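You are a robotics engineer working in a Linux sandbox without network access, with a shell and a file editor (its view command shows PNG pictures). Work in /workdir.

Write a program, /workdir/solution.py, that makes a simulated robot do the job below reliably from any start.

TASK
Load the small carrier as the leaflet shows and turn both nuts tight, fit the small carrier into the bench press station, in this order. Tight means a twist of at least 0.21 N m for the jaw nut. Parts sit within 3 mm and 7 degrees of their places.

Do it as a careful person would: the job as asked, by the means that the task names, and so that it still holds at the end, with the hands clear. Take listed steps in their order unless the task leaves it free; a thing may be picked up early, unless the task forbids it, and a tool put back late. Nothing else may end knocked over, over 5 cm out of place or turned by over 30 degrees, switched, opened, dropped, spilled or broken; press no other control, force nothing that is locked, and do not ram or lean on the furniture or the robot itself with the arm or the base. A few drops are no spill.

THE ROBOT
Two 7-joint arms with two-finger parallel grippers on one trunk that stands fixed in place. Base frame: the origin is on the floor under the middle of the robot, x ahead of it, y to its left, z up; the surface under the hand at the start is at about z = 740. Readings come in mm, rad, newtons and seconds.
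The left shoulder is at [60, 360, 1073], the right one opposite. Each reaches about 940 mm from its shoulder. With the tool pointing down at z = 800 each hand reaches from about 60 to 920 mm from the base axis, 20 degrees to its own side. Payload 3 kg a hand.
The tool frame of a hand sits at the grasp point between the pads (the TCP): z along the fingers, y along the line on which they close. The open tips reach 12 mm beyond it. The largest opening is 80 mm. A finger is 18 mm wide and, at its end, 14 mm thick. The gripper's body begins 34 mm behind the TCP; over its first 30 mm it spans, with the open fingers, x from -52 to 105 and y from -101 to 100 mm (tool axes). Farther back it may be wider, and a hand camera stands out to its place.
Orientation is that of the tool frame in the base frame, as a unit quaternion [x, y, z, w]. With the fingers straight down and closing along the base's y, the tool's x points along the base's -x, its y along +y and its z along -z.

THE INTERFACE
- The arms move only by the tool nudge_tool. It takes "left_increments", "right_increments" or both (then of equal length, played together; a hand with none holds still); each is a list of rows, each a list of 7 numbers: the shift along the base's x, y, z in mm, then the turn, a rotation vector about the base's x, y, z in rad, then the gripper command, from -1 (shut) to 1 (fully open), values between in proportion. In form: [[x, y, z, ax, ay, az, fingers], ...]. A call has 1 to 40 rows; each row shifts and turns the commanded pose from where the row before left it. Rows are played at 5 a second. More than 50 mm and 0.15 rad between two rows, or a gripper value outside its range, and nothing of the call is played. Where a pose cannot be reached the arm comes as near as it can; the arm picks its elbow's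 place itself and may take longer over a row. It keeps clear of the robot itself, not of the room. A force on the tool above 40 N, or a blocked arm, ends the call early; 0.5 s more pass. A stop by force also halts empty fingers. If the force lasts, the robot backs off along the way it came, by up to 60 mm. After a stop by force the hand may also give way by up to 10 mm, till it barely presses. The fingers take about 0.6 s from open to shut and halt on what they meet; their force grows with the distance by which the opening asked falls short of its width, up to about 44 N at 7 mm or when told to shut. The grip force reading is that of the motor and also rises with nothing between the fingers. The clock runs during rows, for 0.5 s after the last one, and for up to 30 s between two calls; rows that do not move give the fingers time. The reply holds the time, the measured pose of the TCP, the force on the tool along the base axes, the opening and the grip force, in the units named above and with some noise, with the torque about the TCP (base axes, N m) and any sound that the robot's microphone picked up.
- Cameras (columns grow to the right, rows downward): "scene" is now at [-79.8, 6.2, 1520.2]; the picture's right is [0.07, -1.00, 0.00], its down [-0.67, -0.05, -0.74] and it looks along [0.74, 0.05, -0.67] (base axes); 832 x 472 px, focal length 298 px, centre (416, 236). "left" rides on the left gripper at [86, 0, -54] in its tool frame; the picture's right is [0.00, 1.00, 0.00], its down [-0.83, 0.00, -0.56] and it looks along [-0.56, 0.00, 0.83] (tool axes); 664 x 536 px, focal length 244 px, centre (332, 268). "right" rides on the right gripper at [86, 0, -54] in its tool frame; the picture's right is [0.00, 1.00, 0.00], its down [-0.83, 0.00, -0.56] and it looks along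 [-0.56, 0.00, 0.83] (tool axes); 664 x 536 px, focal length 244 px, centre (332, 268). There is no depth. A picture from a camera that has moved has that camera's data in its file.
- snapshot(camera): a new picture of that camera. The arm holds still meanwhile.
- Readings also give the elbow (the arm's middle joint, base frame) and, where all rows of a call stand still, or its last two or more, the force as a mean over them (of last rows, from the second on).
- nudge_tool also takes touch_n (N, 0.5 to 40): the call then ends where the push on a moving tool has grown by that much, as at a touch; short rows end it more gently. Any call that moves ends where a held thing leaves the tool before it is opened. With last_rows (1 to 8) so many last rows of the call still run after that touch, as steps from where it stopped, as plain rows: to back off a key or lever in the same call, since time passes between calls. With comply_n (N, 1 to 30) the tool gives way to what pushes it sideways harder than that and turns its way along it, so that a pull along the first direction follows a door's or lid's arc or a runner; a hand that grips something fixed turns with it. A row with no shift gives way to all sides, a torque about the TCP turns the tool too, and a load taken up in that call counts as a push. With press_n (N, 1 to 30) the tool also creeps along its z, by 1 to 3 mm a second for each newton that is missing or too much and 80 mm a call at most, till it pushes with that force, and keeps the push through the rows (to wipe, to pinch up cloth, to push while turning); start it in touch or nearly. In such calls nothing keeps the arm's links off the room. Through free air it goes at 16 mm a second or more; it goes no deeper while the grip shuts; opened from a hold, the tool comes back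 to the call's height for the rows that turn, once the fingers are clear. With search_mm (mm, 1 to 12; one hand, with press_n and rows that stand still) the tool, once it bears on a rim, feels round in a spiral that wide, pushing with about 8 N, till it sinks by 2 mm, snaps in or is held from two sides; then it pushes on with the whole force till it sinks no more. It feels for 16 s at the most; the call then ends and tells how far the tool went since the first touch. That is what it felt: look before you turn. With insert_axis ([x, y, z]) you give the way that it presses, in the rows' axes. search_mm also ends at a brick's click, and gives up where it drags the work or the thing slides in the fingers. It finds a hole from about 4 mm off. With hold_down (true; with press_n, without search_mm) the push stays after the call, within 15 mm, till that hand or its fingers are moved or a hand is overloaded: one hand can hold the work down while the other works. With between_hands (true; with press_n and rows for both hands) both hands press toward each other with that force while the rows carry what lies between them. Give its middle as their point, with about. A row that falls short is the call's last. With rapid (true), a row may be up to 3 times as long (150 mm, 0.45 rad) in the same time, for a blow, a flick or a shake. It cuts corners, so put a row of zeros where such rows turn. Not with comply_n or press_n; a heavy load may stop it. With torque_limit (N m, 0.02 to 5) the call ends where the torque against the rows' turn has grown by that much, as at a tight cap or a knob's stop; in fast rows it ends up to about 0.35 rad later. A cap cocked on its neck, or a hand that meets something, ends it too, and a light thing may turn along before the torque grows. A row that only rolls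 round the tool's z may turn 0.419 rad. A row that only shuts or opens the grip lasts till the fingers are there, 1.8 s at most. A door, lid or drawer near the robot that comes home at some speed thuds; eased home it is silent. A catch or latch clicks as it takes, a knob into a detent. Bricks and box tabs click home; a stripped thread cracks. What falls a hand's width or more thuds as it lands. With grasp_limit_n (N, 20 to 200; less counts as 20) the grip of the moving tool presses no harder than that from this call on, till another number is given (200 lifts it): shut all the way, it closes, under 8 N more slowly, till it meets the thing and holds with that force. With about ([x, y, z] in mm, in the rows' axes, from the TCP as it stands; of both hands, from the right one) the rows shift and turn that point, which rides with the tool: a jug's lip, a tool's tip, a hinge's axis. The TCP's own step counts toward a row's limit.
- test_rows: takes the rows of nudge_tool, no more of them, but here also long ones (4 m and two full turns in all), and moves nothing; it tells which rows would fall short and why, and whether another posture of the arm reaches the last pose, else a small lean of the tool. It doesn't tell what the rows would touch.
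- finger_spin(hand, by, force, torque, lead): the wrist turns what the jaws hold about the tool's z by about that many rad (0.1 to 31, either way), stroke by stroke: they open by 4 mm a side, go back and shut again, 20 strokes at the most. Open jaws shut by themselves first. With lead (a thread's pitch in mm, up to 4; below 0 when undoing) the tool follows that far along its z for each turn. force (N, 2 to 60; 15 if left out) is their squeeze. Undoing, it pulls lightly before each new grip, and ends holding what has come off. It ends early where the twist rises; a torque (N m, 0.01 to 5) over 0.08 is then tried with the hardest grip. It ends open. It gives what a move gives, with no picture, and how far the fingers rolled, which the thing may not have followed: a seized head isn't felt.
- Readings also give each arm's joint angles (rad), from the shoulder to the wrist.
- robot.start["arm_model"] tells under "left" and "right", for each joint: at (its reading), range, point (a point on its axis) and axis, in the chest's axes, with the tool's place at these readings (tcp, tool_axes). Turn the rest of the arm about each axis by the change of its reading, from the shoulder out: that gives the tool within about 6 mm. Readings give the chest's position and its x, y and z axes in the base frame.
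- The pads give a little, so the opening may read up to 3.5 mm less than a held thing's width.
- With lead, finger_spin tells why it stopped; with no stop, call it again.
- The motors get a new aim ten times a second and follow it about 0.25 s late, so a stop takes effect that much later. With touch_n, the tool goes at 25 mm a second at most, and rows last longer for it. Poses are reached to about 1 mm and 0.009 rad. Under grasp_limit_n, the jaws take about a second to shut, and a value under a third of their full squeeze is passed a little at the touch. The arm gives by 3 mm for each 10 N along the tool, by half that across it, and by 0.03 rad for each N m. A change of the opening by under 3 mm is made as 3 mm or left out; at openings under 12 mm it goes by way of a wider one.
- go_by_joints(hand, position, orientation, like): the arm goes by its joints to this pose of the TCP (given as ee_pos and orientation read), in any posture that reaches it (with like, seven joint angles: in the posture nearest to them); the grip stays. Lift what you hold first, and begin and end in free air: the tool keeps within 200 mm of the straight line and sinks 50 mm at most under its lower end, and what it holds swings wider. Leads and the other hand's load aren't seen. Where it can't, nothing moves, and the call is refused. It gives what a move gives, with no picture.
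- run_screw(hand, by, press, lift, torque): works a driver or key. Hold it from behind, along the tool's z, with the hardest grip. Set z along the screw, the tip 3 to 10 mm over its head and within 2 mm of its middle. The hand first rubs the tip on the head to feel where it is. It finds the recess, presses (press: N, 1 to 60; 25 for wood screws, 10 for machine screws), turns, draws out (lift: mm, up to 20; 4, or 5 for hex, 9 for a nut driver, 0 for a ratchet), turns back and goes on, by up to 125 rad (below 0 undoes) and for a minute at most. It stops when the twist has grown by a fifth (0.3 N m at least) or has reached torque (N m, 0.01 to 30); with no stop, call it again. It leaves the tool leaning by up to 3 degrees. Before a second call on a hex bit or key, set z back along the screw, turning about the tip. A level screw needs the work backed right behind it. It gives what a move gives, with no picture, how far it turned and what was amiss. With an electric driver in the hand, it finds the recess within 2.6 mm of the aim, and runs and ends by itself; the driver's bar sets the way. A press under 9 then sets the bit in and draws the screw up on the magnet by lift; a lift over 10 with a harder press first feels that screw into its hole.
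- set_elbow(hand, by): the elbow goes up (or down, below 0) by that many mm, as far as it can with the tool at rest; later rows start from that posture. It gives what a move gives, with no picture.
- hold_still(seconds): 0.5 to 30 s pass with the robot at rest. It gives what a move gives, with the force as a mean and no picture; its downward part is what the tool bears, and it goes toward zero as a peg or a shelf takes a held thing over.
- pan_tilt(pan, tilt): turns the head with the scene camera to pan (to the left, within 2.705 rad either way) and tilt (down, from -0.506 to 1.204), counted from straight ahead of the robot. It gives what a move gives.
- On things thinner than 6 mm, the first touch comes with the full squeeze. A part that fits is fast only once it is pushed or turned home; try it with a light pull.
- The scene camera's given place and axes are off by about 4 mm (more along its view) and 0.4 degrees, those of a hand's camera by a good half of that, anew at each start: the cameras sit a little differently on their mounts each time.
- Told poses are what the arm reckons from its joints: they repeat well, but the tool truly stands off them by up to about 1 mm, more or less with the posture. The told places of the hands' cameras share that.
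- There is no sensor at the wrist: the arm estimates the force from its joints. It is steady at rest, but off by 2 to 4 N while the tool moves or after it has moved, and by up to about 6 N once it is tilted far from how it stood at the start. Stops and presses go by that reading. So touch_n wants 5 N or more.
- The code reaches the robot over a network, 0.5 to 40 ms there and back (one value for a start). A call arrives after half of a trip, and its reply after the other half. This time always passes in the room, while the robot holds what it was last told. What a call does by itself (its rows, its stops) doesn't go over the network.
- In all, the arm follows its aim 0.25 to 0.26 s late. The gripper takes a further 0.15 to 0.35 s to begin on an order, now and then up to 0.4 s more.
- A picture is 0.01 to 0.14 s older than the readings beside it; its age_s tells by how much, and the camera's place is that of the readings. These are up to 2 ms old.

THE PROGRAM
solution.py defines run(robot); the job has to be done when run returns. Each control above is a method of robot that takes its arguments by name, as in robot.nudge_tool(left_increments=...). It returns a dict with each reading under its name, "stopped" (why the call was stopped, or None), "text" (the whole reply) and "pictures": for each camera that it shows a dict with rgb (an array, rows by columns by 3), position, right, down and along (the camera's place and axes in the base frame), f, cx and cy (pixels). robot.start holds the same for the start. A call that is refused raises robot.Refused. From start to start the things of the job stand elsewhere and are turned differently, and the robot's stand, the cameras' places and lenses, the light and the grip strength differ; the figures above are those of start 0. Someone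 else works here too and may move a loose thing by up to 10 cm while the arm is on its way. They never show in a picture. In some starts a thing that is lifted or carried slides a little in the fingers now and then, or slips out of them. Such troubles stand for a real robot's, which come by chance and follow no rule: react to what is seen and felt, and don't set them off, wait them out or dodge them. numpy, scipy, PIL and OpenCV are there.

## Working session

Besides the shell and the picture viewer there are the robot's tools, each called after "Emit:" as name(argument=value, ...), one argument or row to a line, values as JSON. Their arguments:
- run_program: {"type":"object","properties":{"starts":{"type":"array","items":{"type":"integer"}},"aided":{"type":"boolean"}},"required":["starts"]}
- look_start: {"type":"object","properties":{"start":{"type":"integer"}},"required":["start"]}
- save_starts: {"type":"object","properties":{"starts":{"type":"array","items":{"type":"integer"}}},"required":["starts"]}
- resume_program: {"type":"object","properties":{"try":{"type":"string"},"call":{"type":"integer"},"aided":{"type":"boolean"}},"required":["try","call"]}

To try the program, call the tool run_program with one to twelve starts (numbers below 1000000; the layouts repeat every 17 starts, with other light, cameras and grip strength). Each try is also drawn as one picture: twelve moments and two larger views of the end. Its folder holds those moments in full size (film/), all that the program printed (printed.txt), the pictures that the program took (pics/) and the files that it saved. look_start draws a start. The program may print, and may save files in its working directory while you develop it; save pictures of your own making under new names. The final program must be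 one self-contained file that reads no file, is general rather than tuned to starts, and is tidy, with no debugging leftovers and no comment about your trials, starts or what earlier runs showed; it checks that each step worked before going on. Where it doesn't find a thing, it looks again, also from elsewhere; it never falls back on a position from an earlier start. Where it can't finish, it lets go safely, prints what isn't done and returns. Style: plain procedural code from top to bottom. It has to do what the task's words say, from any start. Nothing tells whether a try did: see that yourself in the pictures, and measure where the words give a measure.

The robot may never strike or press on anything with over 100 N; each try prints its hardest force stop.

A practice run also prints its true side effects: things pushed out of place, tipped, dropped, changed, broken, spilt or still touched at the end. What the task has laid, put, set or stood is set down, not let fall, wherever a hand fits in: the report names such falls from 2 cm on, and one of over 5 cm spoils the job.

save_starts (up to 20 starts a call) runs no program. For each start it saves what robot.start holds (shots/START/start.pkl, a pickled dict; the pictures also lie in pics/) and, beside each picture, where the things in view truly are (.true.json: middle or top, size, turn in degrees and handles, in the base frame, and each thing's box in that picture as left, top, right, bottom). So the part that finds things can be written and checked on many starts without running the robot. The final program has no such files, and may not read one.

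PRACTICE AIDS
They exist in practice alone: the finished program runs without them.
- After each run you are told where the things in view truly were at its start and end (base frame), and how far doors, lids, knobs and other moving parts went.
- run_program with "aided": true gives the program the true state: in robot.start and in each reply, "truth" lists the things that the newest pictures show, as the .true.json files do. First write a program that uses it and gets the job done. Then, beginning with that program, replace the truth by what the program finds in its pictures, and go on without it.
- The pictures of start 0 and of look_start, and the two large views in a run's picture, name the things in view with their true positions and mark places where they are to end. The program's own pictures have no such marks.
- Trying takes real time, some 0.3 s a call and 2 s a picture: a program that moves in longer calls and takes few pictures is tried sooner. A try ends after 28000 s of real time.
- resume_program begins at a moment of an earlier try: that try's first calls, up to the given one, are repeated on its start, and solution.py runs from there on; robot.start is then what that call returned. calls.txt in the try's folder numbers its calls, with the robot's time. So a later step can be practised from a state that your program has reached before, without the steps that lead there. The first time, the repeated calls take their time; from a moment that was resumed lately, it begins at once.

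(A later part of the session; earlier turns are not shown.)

```bash
cd /workdir && wc -l src/*.py && cat mk.sh && cat src/a_shapes.py
```

```text
    9 src/_inj.py
   11 src/_res.py
   44 src/_x4.py
   35 src/_x5.py
   32 src/_x6.py
  224 src/a_shapes.py
  190 src/b_vision.py
  247 src/c_motion.py
  833 src/d_task.py
  172 src/z_debug.py
 1797 total
#!/bin/sh
cd /workdir
if [ "$1" = final ]; then cat src/a_shapes.py src/b_vision.py src/c_motion.py src/d_task.py > solution.py
else cat src/a_shapes.py src/b_vision.py src/c_motion.py src/d_task.py src/z_debug.py $1 > solution.py; fi
python -m py_compile solution.py && wc -l solution.py
"""Loads the small carrier, tightens its nuts and fits it into the bench press.

Things are found by matching edge models of them to the pictures of the hand cameras.
Lengths are in mm, angles in degrees, and a pose is a 4 x 4 matrix in the base frame.
"""
import functools
import itertools

import cv2
import numpy as np
from scipy.ndimage import gaussian_filter1d, maximum_filter, maximum_filter1d
from scipy.spatial import ConvexHull
from scipy.spatial.transform import Rotation

TABLE = 740.0
SHOULDER = {"left": np.array([60.0, 360.0, 1073.0]), "right": np.array([60.0, -360.0, 1073.0])}
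SIDE = {"left": 1, "right": -1}


# ---------------------------------------------------------------- poses

def shift(x=0.0, y=0.0, z=0.0):
    pose = np.eye(4)
    pose[:3, 3] = x, y, z
    return pose


def turn(x=0.0, y=0.0, z=0.0):
    pose = np.eye(4)
    pose[:3, :3] = Rotation.from_rotvec([x, y, z], degrees=True).as_matrix()
    return pose


def upright(x, y, z, yaw=0.0):
    return shift(x, y, z) @ turn(z=yaw)


def moved(pose, points):
    return np.asarray(points, float) @ pose[:3, :3].T + pose[:3, 3]


def yaw_of(pose):
    return np.degrees(np.arctan2(pose[1, 0] - pose[0, 1], pose[0, 0] + pose[1, 1]))


def tilt_of(pose):
    return np.degrees(np.arccos(np.clip(pose[2, 2], -1, 1)))


def wrapped(angle, period=360.0):
    return (angle + period / 2) % period - period / 2


def apart(one, other):
    return np.linalg.norm(one[:2, 3] - other[:2, 3])


def alike(one, other, distance, angle):
    between = Rotation.from_matrix(one[:3, :3].T @ other[:3, :3])
    return apart(one, other) < distance and np.degrees(between.magnitude()) < angle


inverse = np.linalg.inv
DOWN = turn(y=180)
LENS = shift(85.7, 0, -54.6) @ turn(y=-34.2) @ turn(z=90)


# ---------------------------------------------------------------- shapes
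# A shape has edges (a point and a direction in each row), rods (x, y, radius, bottom, top),
# whose outline depends on where they are seen from, and convex solids, as planes and as corners.

def shape_of(edges=(), rods=(), solids=(), corners=()):
    return {"edges": np.reshape(edges, (-1, 6)), "rods": list(rods), "solids": list(solids), "corners": list(corners)}


def joined(*shapes):
    return shape_of(np.vstack([shape["edges"] for shape in shapes]),
                    *[[item for shape in shapes for item in shape[key]] for key in ("rods", "solids", "corners")])


def placed(shape, pose):
    edges = np.hstack([moved(pose, shape["edges"][:, :3]), shape["edges"][:, 3:] @ pose[:3, :3].T])
    rods = [(*moved(pose, (x, y, 0))[:2], r, z0 + pose[2, 3], z1 + pose[2, 3])
            for x, y, r, z0, z1 in shape["rods"]]
    return shape_of(edges, rods, [solid @ inverse(pose) for solid in shape["solids"]],
                    [moved(pose, corners) for corners in shape["corners"]])


def line(start, end, gap):
    start, way = np.array(start, float), np.subtract(end, start)
    length = np.linalg.norm(way)
    count = max(2, int(length / gap))
    along = (np.arange(count)[:, None] + 0.5) / count
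    return np.hstack([start + along * way, np.tile(way / length, (count, 1))])


def path(corners, gap):
    return shape_of(np.vstack([line(a, b, gap) for a, b in zip(corners, corners[1:])]))


def ring(x, y, z, radius):
    angles = np.linspace(0, 2 * np.pi, int(10 + 2 * radius), endpoint=False)
    cos, sin = np.cos(angles), np.sin(angles)
    return shape_of(np.stack([x + radius * cos, y + radius * sin, z + 0 * cos, -sin, cos, 0 * cos], 1))


def frame(x, y, z, half_x, half_y, gap, corner=1.0):
    sides = []
    for s in (1, -1):
        sides.append(line((x - half_x + corner, y + s * half_y, z), (x + half_x - corner, y + s * half_y, z), gap))
        sides.append(line((x + s * half_x, y - half_y + corner, z), (x + s * half_x, y + half_y - corner, z), gap))
    return shape_of(np.vstack(sides))


def hull(points):
    return shape_of(solids=[np.unique(ConvexHull(points).equations.round(5), axis=0)], corners=[np.array(points, float)])


def box(x, y, half_x, half_y, bottom, top):
    return hull([(x + a * half_x, y + b * half_y, z) for a in (1, -1) for b in (1, -1) for z in (bottom, top)])


def slab(x, y, half_x, half_y, bottom, top, gap, corner=1.0):
    return joined(frame(x, y, top, half_x, half_y, gap, corner), frame(x, y, bottom, half_x, half_y, gap, corner),
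                  box(x, y, half_x, half_y, bottom, top))


def rod(x, y, radius, bottom, top):
    ends = np.vstack([ring(x, y, z, radius)["edges"][:, :3] for z in (bottom, top)])
    return joined(shape_of(rods=[(x, y, radius, bottom + 1, top - 1)]), hull(ends))


def cylinder(radius, bottom, top, chamfer):
    rims = joined(ring(0, 0, bottom + chamfer, radius), ring(0, 0, top - chamfer, radius),
                  ring(0, 0, top, radius - chamfer))
    return joined(rims, shape_of(rods=[(0, 0, radius, bottom + chamfer, top - chamfer)]), hull(rims["edges"][:, :3]))


def both_sides(build):
    return joined(build(1), build(-1))


PLATE_OUTLINE = [(-25, 0), (25, 0), (25, 34), (13, 46), (-13, 46), (-25, 34), (-25, 0)]
RAIL_OUTLINE = [(45, 82), (-39, 82), (-70, 94), (-70, 110), (45, 110)]

SHAPES = {
    "carrier": joined(
        slab(0, 0, 54, 80, 0, 12, 6, corner=5),
        both_sides(lambda s: joined(ring(0, 32 * s, 12, 6.4), rod(0, 66 * s, 3.7, 12, 97),
                                    frame(43.5 * s, 0, 19, 2.55, 25.2, 5), frame(43.5 * s, 0, 19, 8, 32, 6),
                                    box(43.5 * s, 0, 8, 32, 12, 19))),
        frame(-64, 0, 30, 10, 16, 6), box(-64, 0, 10, 16, 0, 30),
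        box(-110, 0, 36, 14, 9, 37), box(-149.5, 0, 3.5, 20, 2, 43)),
    "press": joined(
        path([(-73, -100, 30), (-73, 100, 30)], 7), path([(-73, -100, 24), (-73, 100, 24)], 7),
        path([(56, -75, 30), (56, 75, 30)], 7), box(17, 0, 90, 110, 0, 30),
        both_sides(lambda s: joined(path([(x, y * s, 42) for x, y in RAIL_OUTLINE], 6),
                                    path([(x, y * s, 30) for x, y in RAIL_OUTLINE[:3]], 6),
                                    hull([(x, y * s, z) for x, y in RAIL_OUTLINE for z in (30, 42)])))),
    "head board": joined(slab(0, 0, 130, 125, 0, 14, 12, corner=10),
                         box(-105, 52.5, 7, 30, 13, 14.2), box(-45, 0, 4, 76, 13, 14.2)),
    "jaw board": joined(slab(0, 0, 95, 95, 0, 18, 10, corner=10),
                        box(-65, 0, 7, 73, 17, 18.2), both_sides(lambda s: box(-5.5, 40 * s, 3, 3, 17, 24))),
    "dowel": cylinder(6, 0, 26.4, 1),
    "pad": joined(slab(0, 0, 26, 48, 0, 8, 4, corner=4), both_sides(lambda s: ring(0, 32 * s, 8, 6.4))),
    "side plate": joined(
        both_sides(lambda s: joined(path([(2.7 * s, y, z) for y, z in PLATE_OUTLINE], 3),
                                    path([(-2, 25 * s, 34), (2, 25 * s, 34)], 1),
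                                    path([(-2, 13 * s, 46), (2, 13 * s, 46)], 1),
                                    path([(-2, 25 * s, 0), (2, 25 * s, 0)], 1))),
        hull([(x, y, z) for x in (2.7, -2.7) for y, z in PLATE_OUTLINE])),
    "head": joined(
        slab(0, 0, 38.8, 48, 1, 36.6, 5, corner=6), slab(0, 0, 23, 35.8, 36.6, 54, 4, corner=6),
        both_sides(lambda s: ring(0, 18 * s, 53.7, 6))),
    "jaw": joined(slab(0, 0, 18, 80, 0, 10, 5, corner=4),
                  both_sides(lambda s: joined(ring(0, 18 * s, 10, 7.9), ring(0, 66 * s, 10, 4.5)))),
    "nut": joined(cylinder(15, 5.6, 14.6, 0.05), ring(0, 0, 14.6, 4.3), rod(0, 0, 8, 0, 5.6), ring(0, 0, 0, 8)),
    "guide": joined(cylinder(5.8, 0, 40, 0.6), ring(0, 0, 40, 3.4)),
    "drift": joined(cylinder(7.7, 13, 33, 0.7), rod(0, 0, 2.9, 0, 13)),
}


def finger_solids(opening):
    """The two fingers, in the tool frame."""
    inner = opening / 2
    outline = [(8, -4), (14, -4), (28, -19), (28, -40), (14, -40)]
    return both_sides(lambda s: joined(box(0, s * (inner + 7), 9.5, 7, -5.5, 11),
                                       hull([(x, s * (inner + y), z) for x in (10, -10) for y, z in outline])))


def box_points(x, y, z, gap):
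    """Points on the faces of a box that spans the given ranges."""
    steps = [np.linspace(start, end, int(abs(end - start) / gap) + 2) for start, end in (x, y, z)]
    grid = np.stack(np.meshgrid(*steps), -1).reshape(-1, 3)
    return grid[((grid == grid.min(0)) | (grid == grid.max(0))).any(1)]


@functools.cache
def hand_points(opening):
    """Points on the hand, its camera and the wrist, in the tool frame."""
    fingers = [box_points((-half, half), (s * (opening / 2 + inner), s * (opening / 2 + outer)), z, 2.5)
               for half, inner, outer, z in ((9, 0, 15, (-4, 12)), (10, 8, 22, (-12, -4)), (11, 10, 29, (-34, -12)))
               for s in (1, -1)]
    rest = [box_points(x, (-half, half), z, 4)
            for x, half, z in (((-22, 22), 104, (-42, -33)), ((-32, 32), 104, (-108, -42)), ((-50, -32), 18, (-80, -42)),
                               ((32, 104), 17, (-85, -57)), ((70, 90), 17, (-57, -47)),
                               ((-55, 55), 55, (-150, -108)), ((-70, 70), 70, (-270, -150)))]
    return np.vstack(fingers + rest)


@functools.cache
def forearm_points():
    """Points round the forearm's end, which bulges out along the wrist's axis (y) and runs back along -z."""
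    rim = ring(0, 0, 0, 70)["edges"][::2, :2]
    side = [(x, y, z) for x, z in rim for y in range(0, 126, 5)]
    end = [(x * share, 150 - 25 * share ** 2, z * share) for x, z in rim for share in np.arange(0.1, 1, 0.08)]
    return np.vstack([side, end, box_points((-50, 50), (60, 130), (-150, 0), 5)])


def pad_edges(opening):
    """The edges of the black pads that the hand's camera sees, in the tool frame."""
    runs = [((8.7, 1, 9.7), (8.7, 8, 9.7)), ((8.7, 9.45, 9.4), (8.7, 9.6, -3.1)), ((6.7, 9.25, -4.6), (-7.3, 9.25, -4.6)),
            ((-9.3, 3, -5), (-9.3, 8, -5)), ((-9.3, 0.4, 0.9), (-9.3, 0.4, -3.6))]
    return joined(*[path([(x, s * (opening / 2 + y), z) for x, y, z in run], 0.8) for run in runs for s in (1, -1)])
```

```bash
cd /workdir && cat src/b_vision.py
```

```text
# ---------------------------------------------------------------- matching shapes to pictures
# A view has the picture, the camera's pose and lens, and the solids that may hide a thing.

HAND_ROW = 446
DIRECTIONS = 8


def pixels(view, points):
    """Where points given in the camera's axes lie in the picture."""
    return view["centre"] + view["f"] * points[..., :2] / np.maximum(points[..., 2:], 1.0)


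def in_picture(view, spots):
    height, width = view["rgb"].shape[:2]
    return ((spots[..., 0] > 3) & (spots[..., 0] < width - 3)
            & (spots[..., 1] > 3) & (spots[..., 1] < min(HAND_ROW, height - 3)))


def unhidden(points, eye, solids):
    planes, firsts = np.vstack(solids), np.cumsum([0] + [len(solid) for solid in solids[:-1]])
    room = -0.35 - planes[:, 3] - points @ planes[:, :3].T
    rate = (eye - points) @ planes[:, :3].T
    rate[abs(rate) < 1e-9] = 1e-9
    enters = np.maximum.reduceat(np.where(rate < 0, room / rate, 0), firsts, axis=1)
    leaves = np.minimum.reduceat(np.where(rate > 0, room / rate, 1), firsts, axis=1)
    return (np.maximum(enters, 0) >= np.minimum(leaves, 1)).all(1)


def seen_edges(view, shape, pose):
    """The edge points that nothing hides: in the shape's axes, in the camera's, and their normals in the picture."""
    eye = moved(inverse(pose), view["camera"][:3, 3])
    edges = [shape["edges"]]
    for x, y, radius, bottom, top in shape["rods"]:
        bearing = np.arctan2(eye[1] - y, eye[0] - x)
        graze = np.arccos(min(1.0, radius / max(np.hypot(eye[0] - x, eye[1] - y), 1e-6)))
        for angle in (bearing + graze, bearing - graze):
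            at = (x + radius * np.cos(angle), y + radius * np.sin(angle))
            edges.append(line((*at, bottom), (*at, top), max(2.0, (top - bottom) / 12)))
    edges = np.vstack(edges)
    for solids in (shape["solids"], [planes @ pose for planes in view["solids"]]):
        if solids:
            edges = edges[unhidden(edges[:, :3], eye, solids)]
    relative = inverse(view["camera"]) @ pose
    points = moved(relative, edges[:, :3])
    along = pixels(view, points + 0.1 * edges[:, 3:] @ relative[:3, :3].T) - pixels(view, points)
    normals = np.stack([along[:, 1], -along[:, 0]], 1) / (np.linalg.norm(along, axis=1, keepdims=True) + 1e-12)
    ahead = points[:, 2] > 15
    return edges[ahead, :3], points[ahead], normals[ahead]


def edge_offsets(view, spots, normals, reach):
    """For each spot: how far along its normal the likeliest edge lies, and how clear that edge is (0 to 1)."""
    steps = np.arange(-reach - 2, reach + 2.01, 0.5)
    across = np.stack([-normals[:, 1], normals[:, 0]], 1)
    strips = []
    for aside in (-1.2, 0, 1.2):
        grid = (spots[:, None] + steps[:, None] * normals[:, None] + aside * across[:, None] - 0.5).astype(np.float32)
        strips.append(cv2.remap(view["rgb"], grid[..., 0], grid[..., 1], cv2.INTER_CUBIC,
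                                borderMode=cv2.BORDER_REPLICATE))
    profile = np.mean(strips, 0)
    slope = 2 * np.linalg.norm(gaussian_filter1d(profile, 1.0, axis=1, order=1), axis=2)
    askew = np.linalg.norm(strips[2] - strips[0], axis=2) / 2.4
    clear = np.clip((slope - askew) / (5 + 0.05 * profile.mean(2)) - 0.25, 0, 1)
    peak = (slope >= np.roll(slope, 1, 1)) & (slope > np.roll(slope, -1, 1)) & (abs(steps) <= reach)
    merit = peak * clear * slope ** 0.3 * np.exp(-(steps / reach) ** 2)
    rows, best = np.arange(len(spots)), np.clip(merit.argmax(1), 1, len(steps) - 2)
    before, top, after = slope[rows, best - 1], slope[rows, best], slope[rows, best + 1]
    fine = np.clip(0.5 * (before - after) / np.minimum(before - 2 * top + after, -1e-6), -1, 1)
    return steps[best] + 0.5 * fine, clear[rows, best] * peak[rows, best]


def matches(view, shape, pose, reach):
    """A row for each visible edge point: how six small changes of the pose move it, its offset and its clearness."""
    local, points, normals = seen_edges(view, shape, pose)
    spots = pixels(view, points)
    keep = in_picture(view, spots)
    if keep.sum() < max(12, 0.25 * len(keep)):
        return np.zeros((0, 8))
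    local, points, normals, spots = local[keep], points[keep], normals[keep], spots[keep]
    pull = np.hstack([normals, -(normals * points[:, :2]).sum(1, keepdims=True) / points[:, 2:]])
    pull = pull * view["f"] / points[:, 2:] @ (inverse(view["camera"]) @ pose)[:3, :3]
    return np.column_stack([pull, np.radians(np.cross(local, pull)), *edge_offsets(view, spots, normals, reach)])


def fit(views, shape, pose, spread, reaches=(4, 3, 2, 2, 2)):
    """Refines a pose that is known to within spread (three shifts and three turns in its own axes).

    Returns the pose and the share of the shape's visible edges that the pictures bear out.
    """
    start, change, share = pose, np.zeros(6), 0.0
    stiffness = 1 / np.square(np.array(spread, float))
    for reach in reaches:
        rows = np.vstack([matches(view, shape, pose, reach) for view in views])
        if not len(rows):
            return start, 0.0
        slopes, offsets, clear = rows[:, :6], rows[:, 6], rows[:, 7]
        weights = 2 * clear / (1 + (offsets / (0.4 * reach)) ** 2) ** 2
        change += np.linalg.solve(slopes.T @ (slopes * weights[:, None]) + np.diag(stiffness),
                                  slopes.T @ (weights * offsets) - stiffness * change)
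        pose = start @ shift(*change[:3]) @ turn(*change[3:])
        share = np.mean(np.minimum(2 * clear, 1) * np.clip(1.6 - abs(offsets), 0, 1))
    return pose, share


def edge_maps(view):
    """For each direction, a picture of how clear an edge of that direction is near each pixel."""
    if "maps" not in view:
        smooth = cv2.GaussianBlur(view["rgb"], (0, 0), 0.7)
        right, down = cv2.Sobel(smooth, -1, 1, 0) / 8, cv2.Sobel(smooth, -1, 0, 1) / 8
        slopes = [np.linalg.norm(right * np.cos(a) + down * np.sin(a), axis=2)
                  for a in np.linspace(0, np.pi, DIRECTIONS, endpoint=False)]
        maps = []
        for k, slope in enumerate(slopes):
            clear = np.maximum(slope - 1.3 * slopes[k - DIRECTIONS // 2] - 1, 0)
            clear = (clear / (clear + 2 + 0.03 * smooth.mean(2))).astype(np.float32)
            maps.append(cv2.GaussianBlur(cv2.dilate(clear, np.ones((3, 3), np.uint8)), (0, 0), 1.0))
        view["maps"] = np.array(maps)
    return view["maps"]


def merits(view, shape, pose, shifts):
    """How well the shape matches the picture at each of the given shifts of a pose (base axes)."""
    _, points, normals = seen_edges(view, shape, pose)
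    if len(points) < 12:
        return np.zeros(len(shifts))
    some = np.unique(np.linspace(0, len(points) - 1, 90).astype(int))
    ways = np.round(np.arctan2(normals[some, 1], normals[some, 0]) / np.pi * DIRECTIONS).astype(int) % DIRECTIONS
    spots = pixels(view, points[some] + (shifts @ view["camera"][:3, :3])[:, None])
    inside = in_picture(view, spots)
    spots = (spots * inside[..., None]).astype(int)
    return np.where(inside, edge_maps(view)[ways, spots[..., 1], spots[..., 0]], 0.1).sum(1) / (len(some) + 8)


def pixel_size(views, pose):
    return min(np.linalg.norm(pose[:3, 3] - view["camera"][:3, 3]) / view["f"] for view in views)


def grid_of(axes, half_widths, gap):
    steps = [np.linspace(-half, half, 1 + 2 * int(half / gap + 0.9)) for half in half_widths]
    return np.stack(np.meshgrid(*steps), -1).reshape(-1, len(steps)) @ np.array(axes, float)


def likeliest(trials, count):
    """The poses of the best trials (merit, pose), no more than two of them at one place."""
    poses = []
    for _, pose in sorted(trials, key=lambda trial: -trial[0]):
        if len(poses) < count and sum(np.linalg.norm(pose[:3, 3] - other[:3, 3]) < 8 for other in poses) < 2:
            poses.append(pose)
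    return poses


def search(views, shape, poses, axes, half_widths, spread):
    """Tries each pose, shifted along the axes, and refines the likeliest. Returns the best pose and its share."""
    trials = []
    for pose in poses:
        shifts = grid_of(axes, half_widths, 2.4 * pixel_size(views, pose))
        merit = sum(merits(view, shape, pose, shifts) for view in views)
        trials += [(merit[k], shift(*shifts[k]) @ pose) for k in {merit.argmax(), len(shifts) // 2}]
    best = max(likeliest(trials, 10), key=lambda start: fit(views, shape, start, spread)[1])
    nudges = [np.multiply(axis, by * pixel_size(views, best)) for axis in axes for by in (-5, -2.5, 2.5, 5)]
    return max((fit(views, shape, shift(*nudge) @ best, spread) for nudge in [np.zeros(3)] + nudges),
               key=lambda found: found[1])


def tiles(radius):
    """The middles of tiles that cover a square, and half a tile's width."""
    count = int(np.ceil(radius / 25))
    middles = (2 * np.arange(count) + 1 - count) * radius / count
    return [shift(x, y) for x in middles for y in middles], radius / count


def search_level(view, shape, guess, radius, yaws):
    """Searches the level of guess, within radius of it and at the given turns from it."""
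    middles, half = tiles(radius)
    poses = [middle @ guess @ turn(z=yaw) for middle in middles for yaw in yaws]
    height = 0.002 * np.linalg.norm(guess[:3, 3] - view["camera"][:3, 3])
    return search([view], shape, poses, np.eye(3)[:2], (half, half), (4, 4, height, 0.1, 0.1, 4))


def lens_pose(view, tool, opening):
    """Where a hand's camera truly sits on its tool, from how it sees the two pads."""
    pads = pad_edges(opening)
    view = dict(view, camera=tool @ LENS, solids=[])
    across, downward, along = view["camera"][:3, :3].T
    poses = [shift(*along * depth) @ tool for depth in range(-12, 13, 2)]
    pose, share = search([view], pads, poses, [across, downward], (8, 8), (2, 2, 2, 0.15, 0.15, 0.15))
    pose, share = fit([view], pads, pose, (2, 2, 2, 0.15, 0.15, 0.15))
    return inverse(pose) @ view["camera"], share
```

```bash
cd /workdir && cat src/c_motion.py
```

```text
# ---------------------------------------------------------------- arms

rig = {"opening": {}, "lens": {}}
TRAVEL_HEIGHT = 900.0
WIDER, LOOSE = 17.0, 10.0
PLAIN_POSTURE = [0, -0.3, 0, 2.58, 0, 0.85, 0]


def reading(hand, name):
    return rig["readings"][f"{hand}_{name}"]


def tool_pose(hand):
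    pose = shift(*reading(hand, "ee_pos"))
    pose[:3, :3] = Rotation.from_quat(reading(hand, "orientation")).as_matrix()
    return pose


def bearing(hand, pose):
    x, y, _ = pose[:3, 3] - SHOULDER[hand]
    return np.degrees(np.arctan2(y, x))


def middle_yaw(hand, pose):
    """The tool's yaw at which the wrist is in the middle of its range."""
    return bearing(hand, pose) - 45 * SIDE[hand]


def coordinates(hand, pose):
    """A tool pose as place, lean and yaw, with the yaw counted within the wrist's range."""
    yaw, middle = yaw_of(pose @ DOWN), middle_yaw(hand, pose)
    lean = Rotation.from_matrix((pose @ DOWN @ turn(z=-yaw))[:3, :3]).as_rotvec(degrees=True)
    return np.array([*pose[:3, 3], *lean[:2], middle + wrapped(yaw - middle)])


def pose_from(x, y, z, lean_x, lean_y, yaw):
    return shift(x, y, z) @ turn(lean_x, lean_y) @ turn(z=yaw) @ DOWN


def spare_reach(hand, pose):
    """How much farther the arm could stretch with the tool at this pose."""
    to_shoulder = SHOULDER[hand] - moved(pose, (0, 0, -207))
    along = to_shoulder @ pose[:3, 2]
    return 719 - np.hypot(np.linalg.norm(to_shoulder - along * pose[:3, 2]) - 88, along)


def within_reach(hand, pose):
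    """The pose, leaned toward the shoulder as far as is needed and raised so that no finger dips."""
    outward = turn(z=bearing(hand, pose))
    for lean in np.arange(0, 30, 0.5):
        leaned = outward @ turn(y=-lean) @ outward.T @ pose
        leaned[:3, 3] = pose[:3, 3] + (0, 0, 0.7 * lean)
        if spare_reach(hand, leaned) > 3:
            break
    return leaned


def forearm_pose(hand, pose):
    """Where the forearm ends for a tool pose, with the elbow up and y toward the other arm."""
    flange = moved(pose, (0, 0, -207))
    wrist = flange
    for _ in range(3):
        span = wrist - SHOULDER[hand]
        length = np.linalg.norm(span)
        dip = np.arccos(np.clip((length ** 2 + 393 ** 2 - 327 ** 2) / (2 * length * 393), -1, 1)) + np.arctan(82.5 / 384)
        level = np.cross((0, 0, 1), span)
        along = Rotation.from_rotvec(dip * level / np.linalg.norm(level)).apply(span / length)
        axis = np.cross(along, pose[:3, 2])
        axis /= np.linalg.norm(axis)
        wrist = flange - 88 * np.cross(pose[:3, 2], axis)
    forearm = shift(*wrist)
    forearm[:3, :3] = np.stack([np.cross(-SIDE[hand] * axis, along), -SIDE[hand] * axis, along], 1)
    return forearm


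def play(hand, steps, **options):
    """Plays rows of shifts and turns. Returns whether they ran to their end."""
    rows = [[*map(float, step), rig["opening"][hand] / 40 - 1] for step in steps]
    for first in range(0, len(rows), 40):
        rig["readings"] = rig["robot"].nudge_tool(**{f"{hand}_increments": rows[first:first + 40]}, **options)
        if rig["readings"]["stopped"]:
            return False
    return True


def move(hand, *poses, step=45.0, swing=8.0, **options):
    """Takes the tool through poses, by at most step mm and swing degrees a row."""
    last, steps = tool_pose(hand), []
    for pose in poses:
        start = coordinates(hand, last)
        way = coordinates(hand, pose) - start
        count = int(max(np.linalg.norm(way[:3]) / step, (np.linalg.norm(way[3:5]) + abs(way[5])) / swing)) + 1
        for k in range(1, count + 1):
            now = pose_from(*(start + way * k / count))
            steps.append([*(now - last)[:3, 3], *Rotation.from_matrix(now[:3, :3] @ last[:3, :3].T).as_rotvec()])
            last = now
    return play(hand, steps, **options)


def rise(hand, by, step=10.0):
    return move(hand, shift(z=by) @ tool_pose(hand), step=step)


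def sink_to(hand, pose, heights=(5, 2.5, 0)):
    """Comes down to a pose in short stages, each of which makes up for what the one before it missed."""
    for height in heights:
        move(hand, shift(z=height) @ pose, step=5)


def travel(hand, pose, opening=None):
    """Goes to a pose by way of a height that clears everything on the bench."""
    if opening is not None:
        rig["opening"][hand] = opening
    here = tool_pose(hand)
    if alike(here, pose, 15, 15):
        return move(hand, pose, step=20)
    over = [shift(z=TRAVEL_HEIGHT - end[2, 3]) @ end for end in (here, pose)]
    return move(hand, *[top for top, end in zip(over, (here, pose)) if end[2, 3] < TRAVEL_HEIGHT], pose, step=35)


def twisted(hand):
    """How far the upper arm has drifted round its own axis, in rad."""
    return abs(reading(hand, "joint angles")[2])


def park(hand):
    """Takes an empty hand aside, and there brings its arm back to a plain posture."""
    aside = pose_from(480, 360 * SIDE[hand], 1000, 0, 0, 0)
    if apart(tool_pose(hand), aside) > 10:
        travel(hand, aside, 80)
    if twisted(hand) > 0.3:
        rig["readings"] = rig["robot"].go_by_joints(
            hand=hand, position=aside[:3, 3].tolist(), orientation=[0, 1, 0, 0], like=PLAIN_POSTURE)


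def make_way_for(hand):
    park("left" if hand == "right" else "right")
    if twisted(hand) > 0.7:
        park(hand)


def grip(hand, opening, **options):
    rig["opening"][hand] = opening
    play(hand, np.zeros((2, 6)), **options)


def holding(hand, width):
    return rig["opening"][hand] == 0 and abs(reading(hand, "grip_width") - width + 0.6) < 3


def let_go(hand):
    """Opens the fingers, after setting down whatever is still between them."""
    width = reading(hand, "grip_width")
    if rig["opening"][hand] == 0 and width > 2:
        move(hand, shift(z=TABLE + 12 - tool_pose(hand)[2, 3]) @ tool_pose(hand), step=2, touch_n=6)
        grip(hand, min(80, width + LOOSE))
    rise(hand, 35)


def pause(seconds=0.5):
    rig["readings"] = rig["robot"].hold_still(seconds=seconds)


def look(hand):
    """A view from a hand's camera. The first one with open fingers also calibrates it."""
    pause()
    picture = rig["robot"].snapshot(camera=hand)["pictures"][hand]
    opening = reading(hand, "grip_width")
    told = Rotation.from_matrix(np.stack([picture[axis] for axis in ("right", "down", "along")], 1))
    tool = shift(*reading(hand, "ee_pos"))
    tool[:3, :3] = told.as_matrix() @ LENS[:3, :3].T
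    view = {"rgb": np.asarray(picture["rgb"], np.float32), "f": picture["f"], "tool": tool,
            "centre": np.array([picture["cx"], picture["cy"]]),
            "solids": placed(finger_solids(opening), tool)["solids"]}
    if hand not in rig["lens"] and opening > 75:
        lens, share = lens_pose(view, tool, opening)
        if share > 0.8:
            rig["lens"][hand] = lens
    view["camera"] = tool @ rig["lens"].get(hand, LENS)
    return view


def behind(view, *things):
    """The view, with things (shape, pose) added to what may hide something."""
    return dict(view, solids=view["solids"] + [solid for thing in things for solid in placed(*thing)["solids"]])


# ---------------------------------------------------------------- keeping clear
# A relief is a map of the heights of what stands on the bench, one cell for each square mm.

RELIEF_CORNER, RELIEF_SIZE = np.array([300, -600]), (900, 1600)
HEADROOM = 12.0
STEEPEST = 54.0


def relief_of(things):
    relief = np.full(RELIEF_SIZE, TABLE, np.float32)
    solids = [corners for thing in things for corners in placed(*thing)["corners"]]
    for corners in sorted(solids, key=lambda corners: corners[:, 2].max()):
        cells = np.round(corners[:, :2] - RELIEF_CORNER).astype(np.int32)
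        cv2.fillConvexPoly(relief, cv2.convexHull(cells[:, ::-1].copy()), corners[:, 2].max())
    return relief


def ground(relief, points):
    cells = np.clip(points[..., :2] - RELIEF_CORNER + 0.5, 0, np.subtract(RELIEF_SIZE, 1)).astype(int)
    return relief[cells[..., 0], cells[..., 1]]


def overlap(relief, pose, points):
    """How far points that ride on a pose must rise to be clear of the relief."""
    points = moved(pose, points)
    return (ground(relief, points) - points[:, 2]).max()


def arm_overlap(hand, relief, pose, points):
    """How far the tool must rise for both the points that ride on it and the forearm to be clear."""
    return max(overlap(relief, pose, points), overlap(relief, forearm_pose(hand, pose), forearm_points()))


def comfortable(hand, pose, slack=0.0):
    """Whether the arm reaches a pose with its wrist neither at the end of its turn nor stretched straight."""
    wound = abs(coordinates(hand, pose)[5] - middle_yaw(hand, pose))
    outward = pose[:3, 2] @ turn(z=bearing(hand, pose))[:3, 0]
    lean = tilt_of(pose @ DOWN)
    return (lean < STEEPEST and spare_reach(hand, pose) > 3 + slack and wound + lean / 2 < 162 - slack
            and -0.4 + slack / 150 < outward < 0.64 - slack / 150)


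def usable(hand, pose, opening, relief, slack=0.0):
    return comfortable(hand, pose, slack) and arm_overlap(hand, relief, pose, hand_points(opening)) < 0.5


def low_route(hand, stops, points, relief):
    """Coordinates of waypoints along the stops, each as low as keeps the points clear."""
    places = [coordinates(hand, stop) for stop in stops]
    route = [places[0]]
    for start, end in zip(places, places[1:]):
        count = int(max(np.linalg.norm((end - start)[:2]) / 22, np.linalg.norm((end - start)[3:]) / 8)) + 1
        route += list(np.linspace(start, end, 5 * count + 1)[1:])
    clear = [place[2] + arm_overlap(hand, relief, pose_from(*place), points) + HEADROOM for place in route]
    route, clear = np.array(route[::5]), maximum_filter1d(clear, 17, mode="nearest")[::5]
    clear[[0, -1]] = np.maximum(clear, route[:, 2])[[0, -1]]
    route[:, 2] = np.minimum(np.maximum.accumulate(clear), np.maximum.accumulate(clear[::-1])[::-1])
    return route
```

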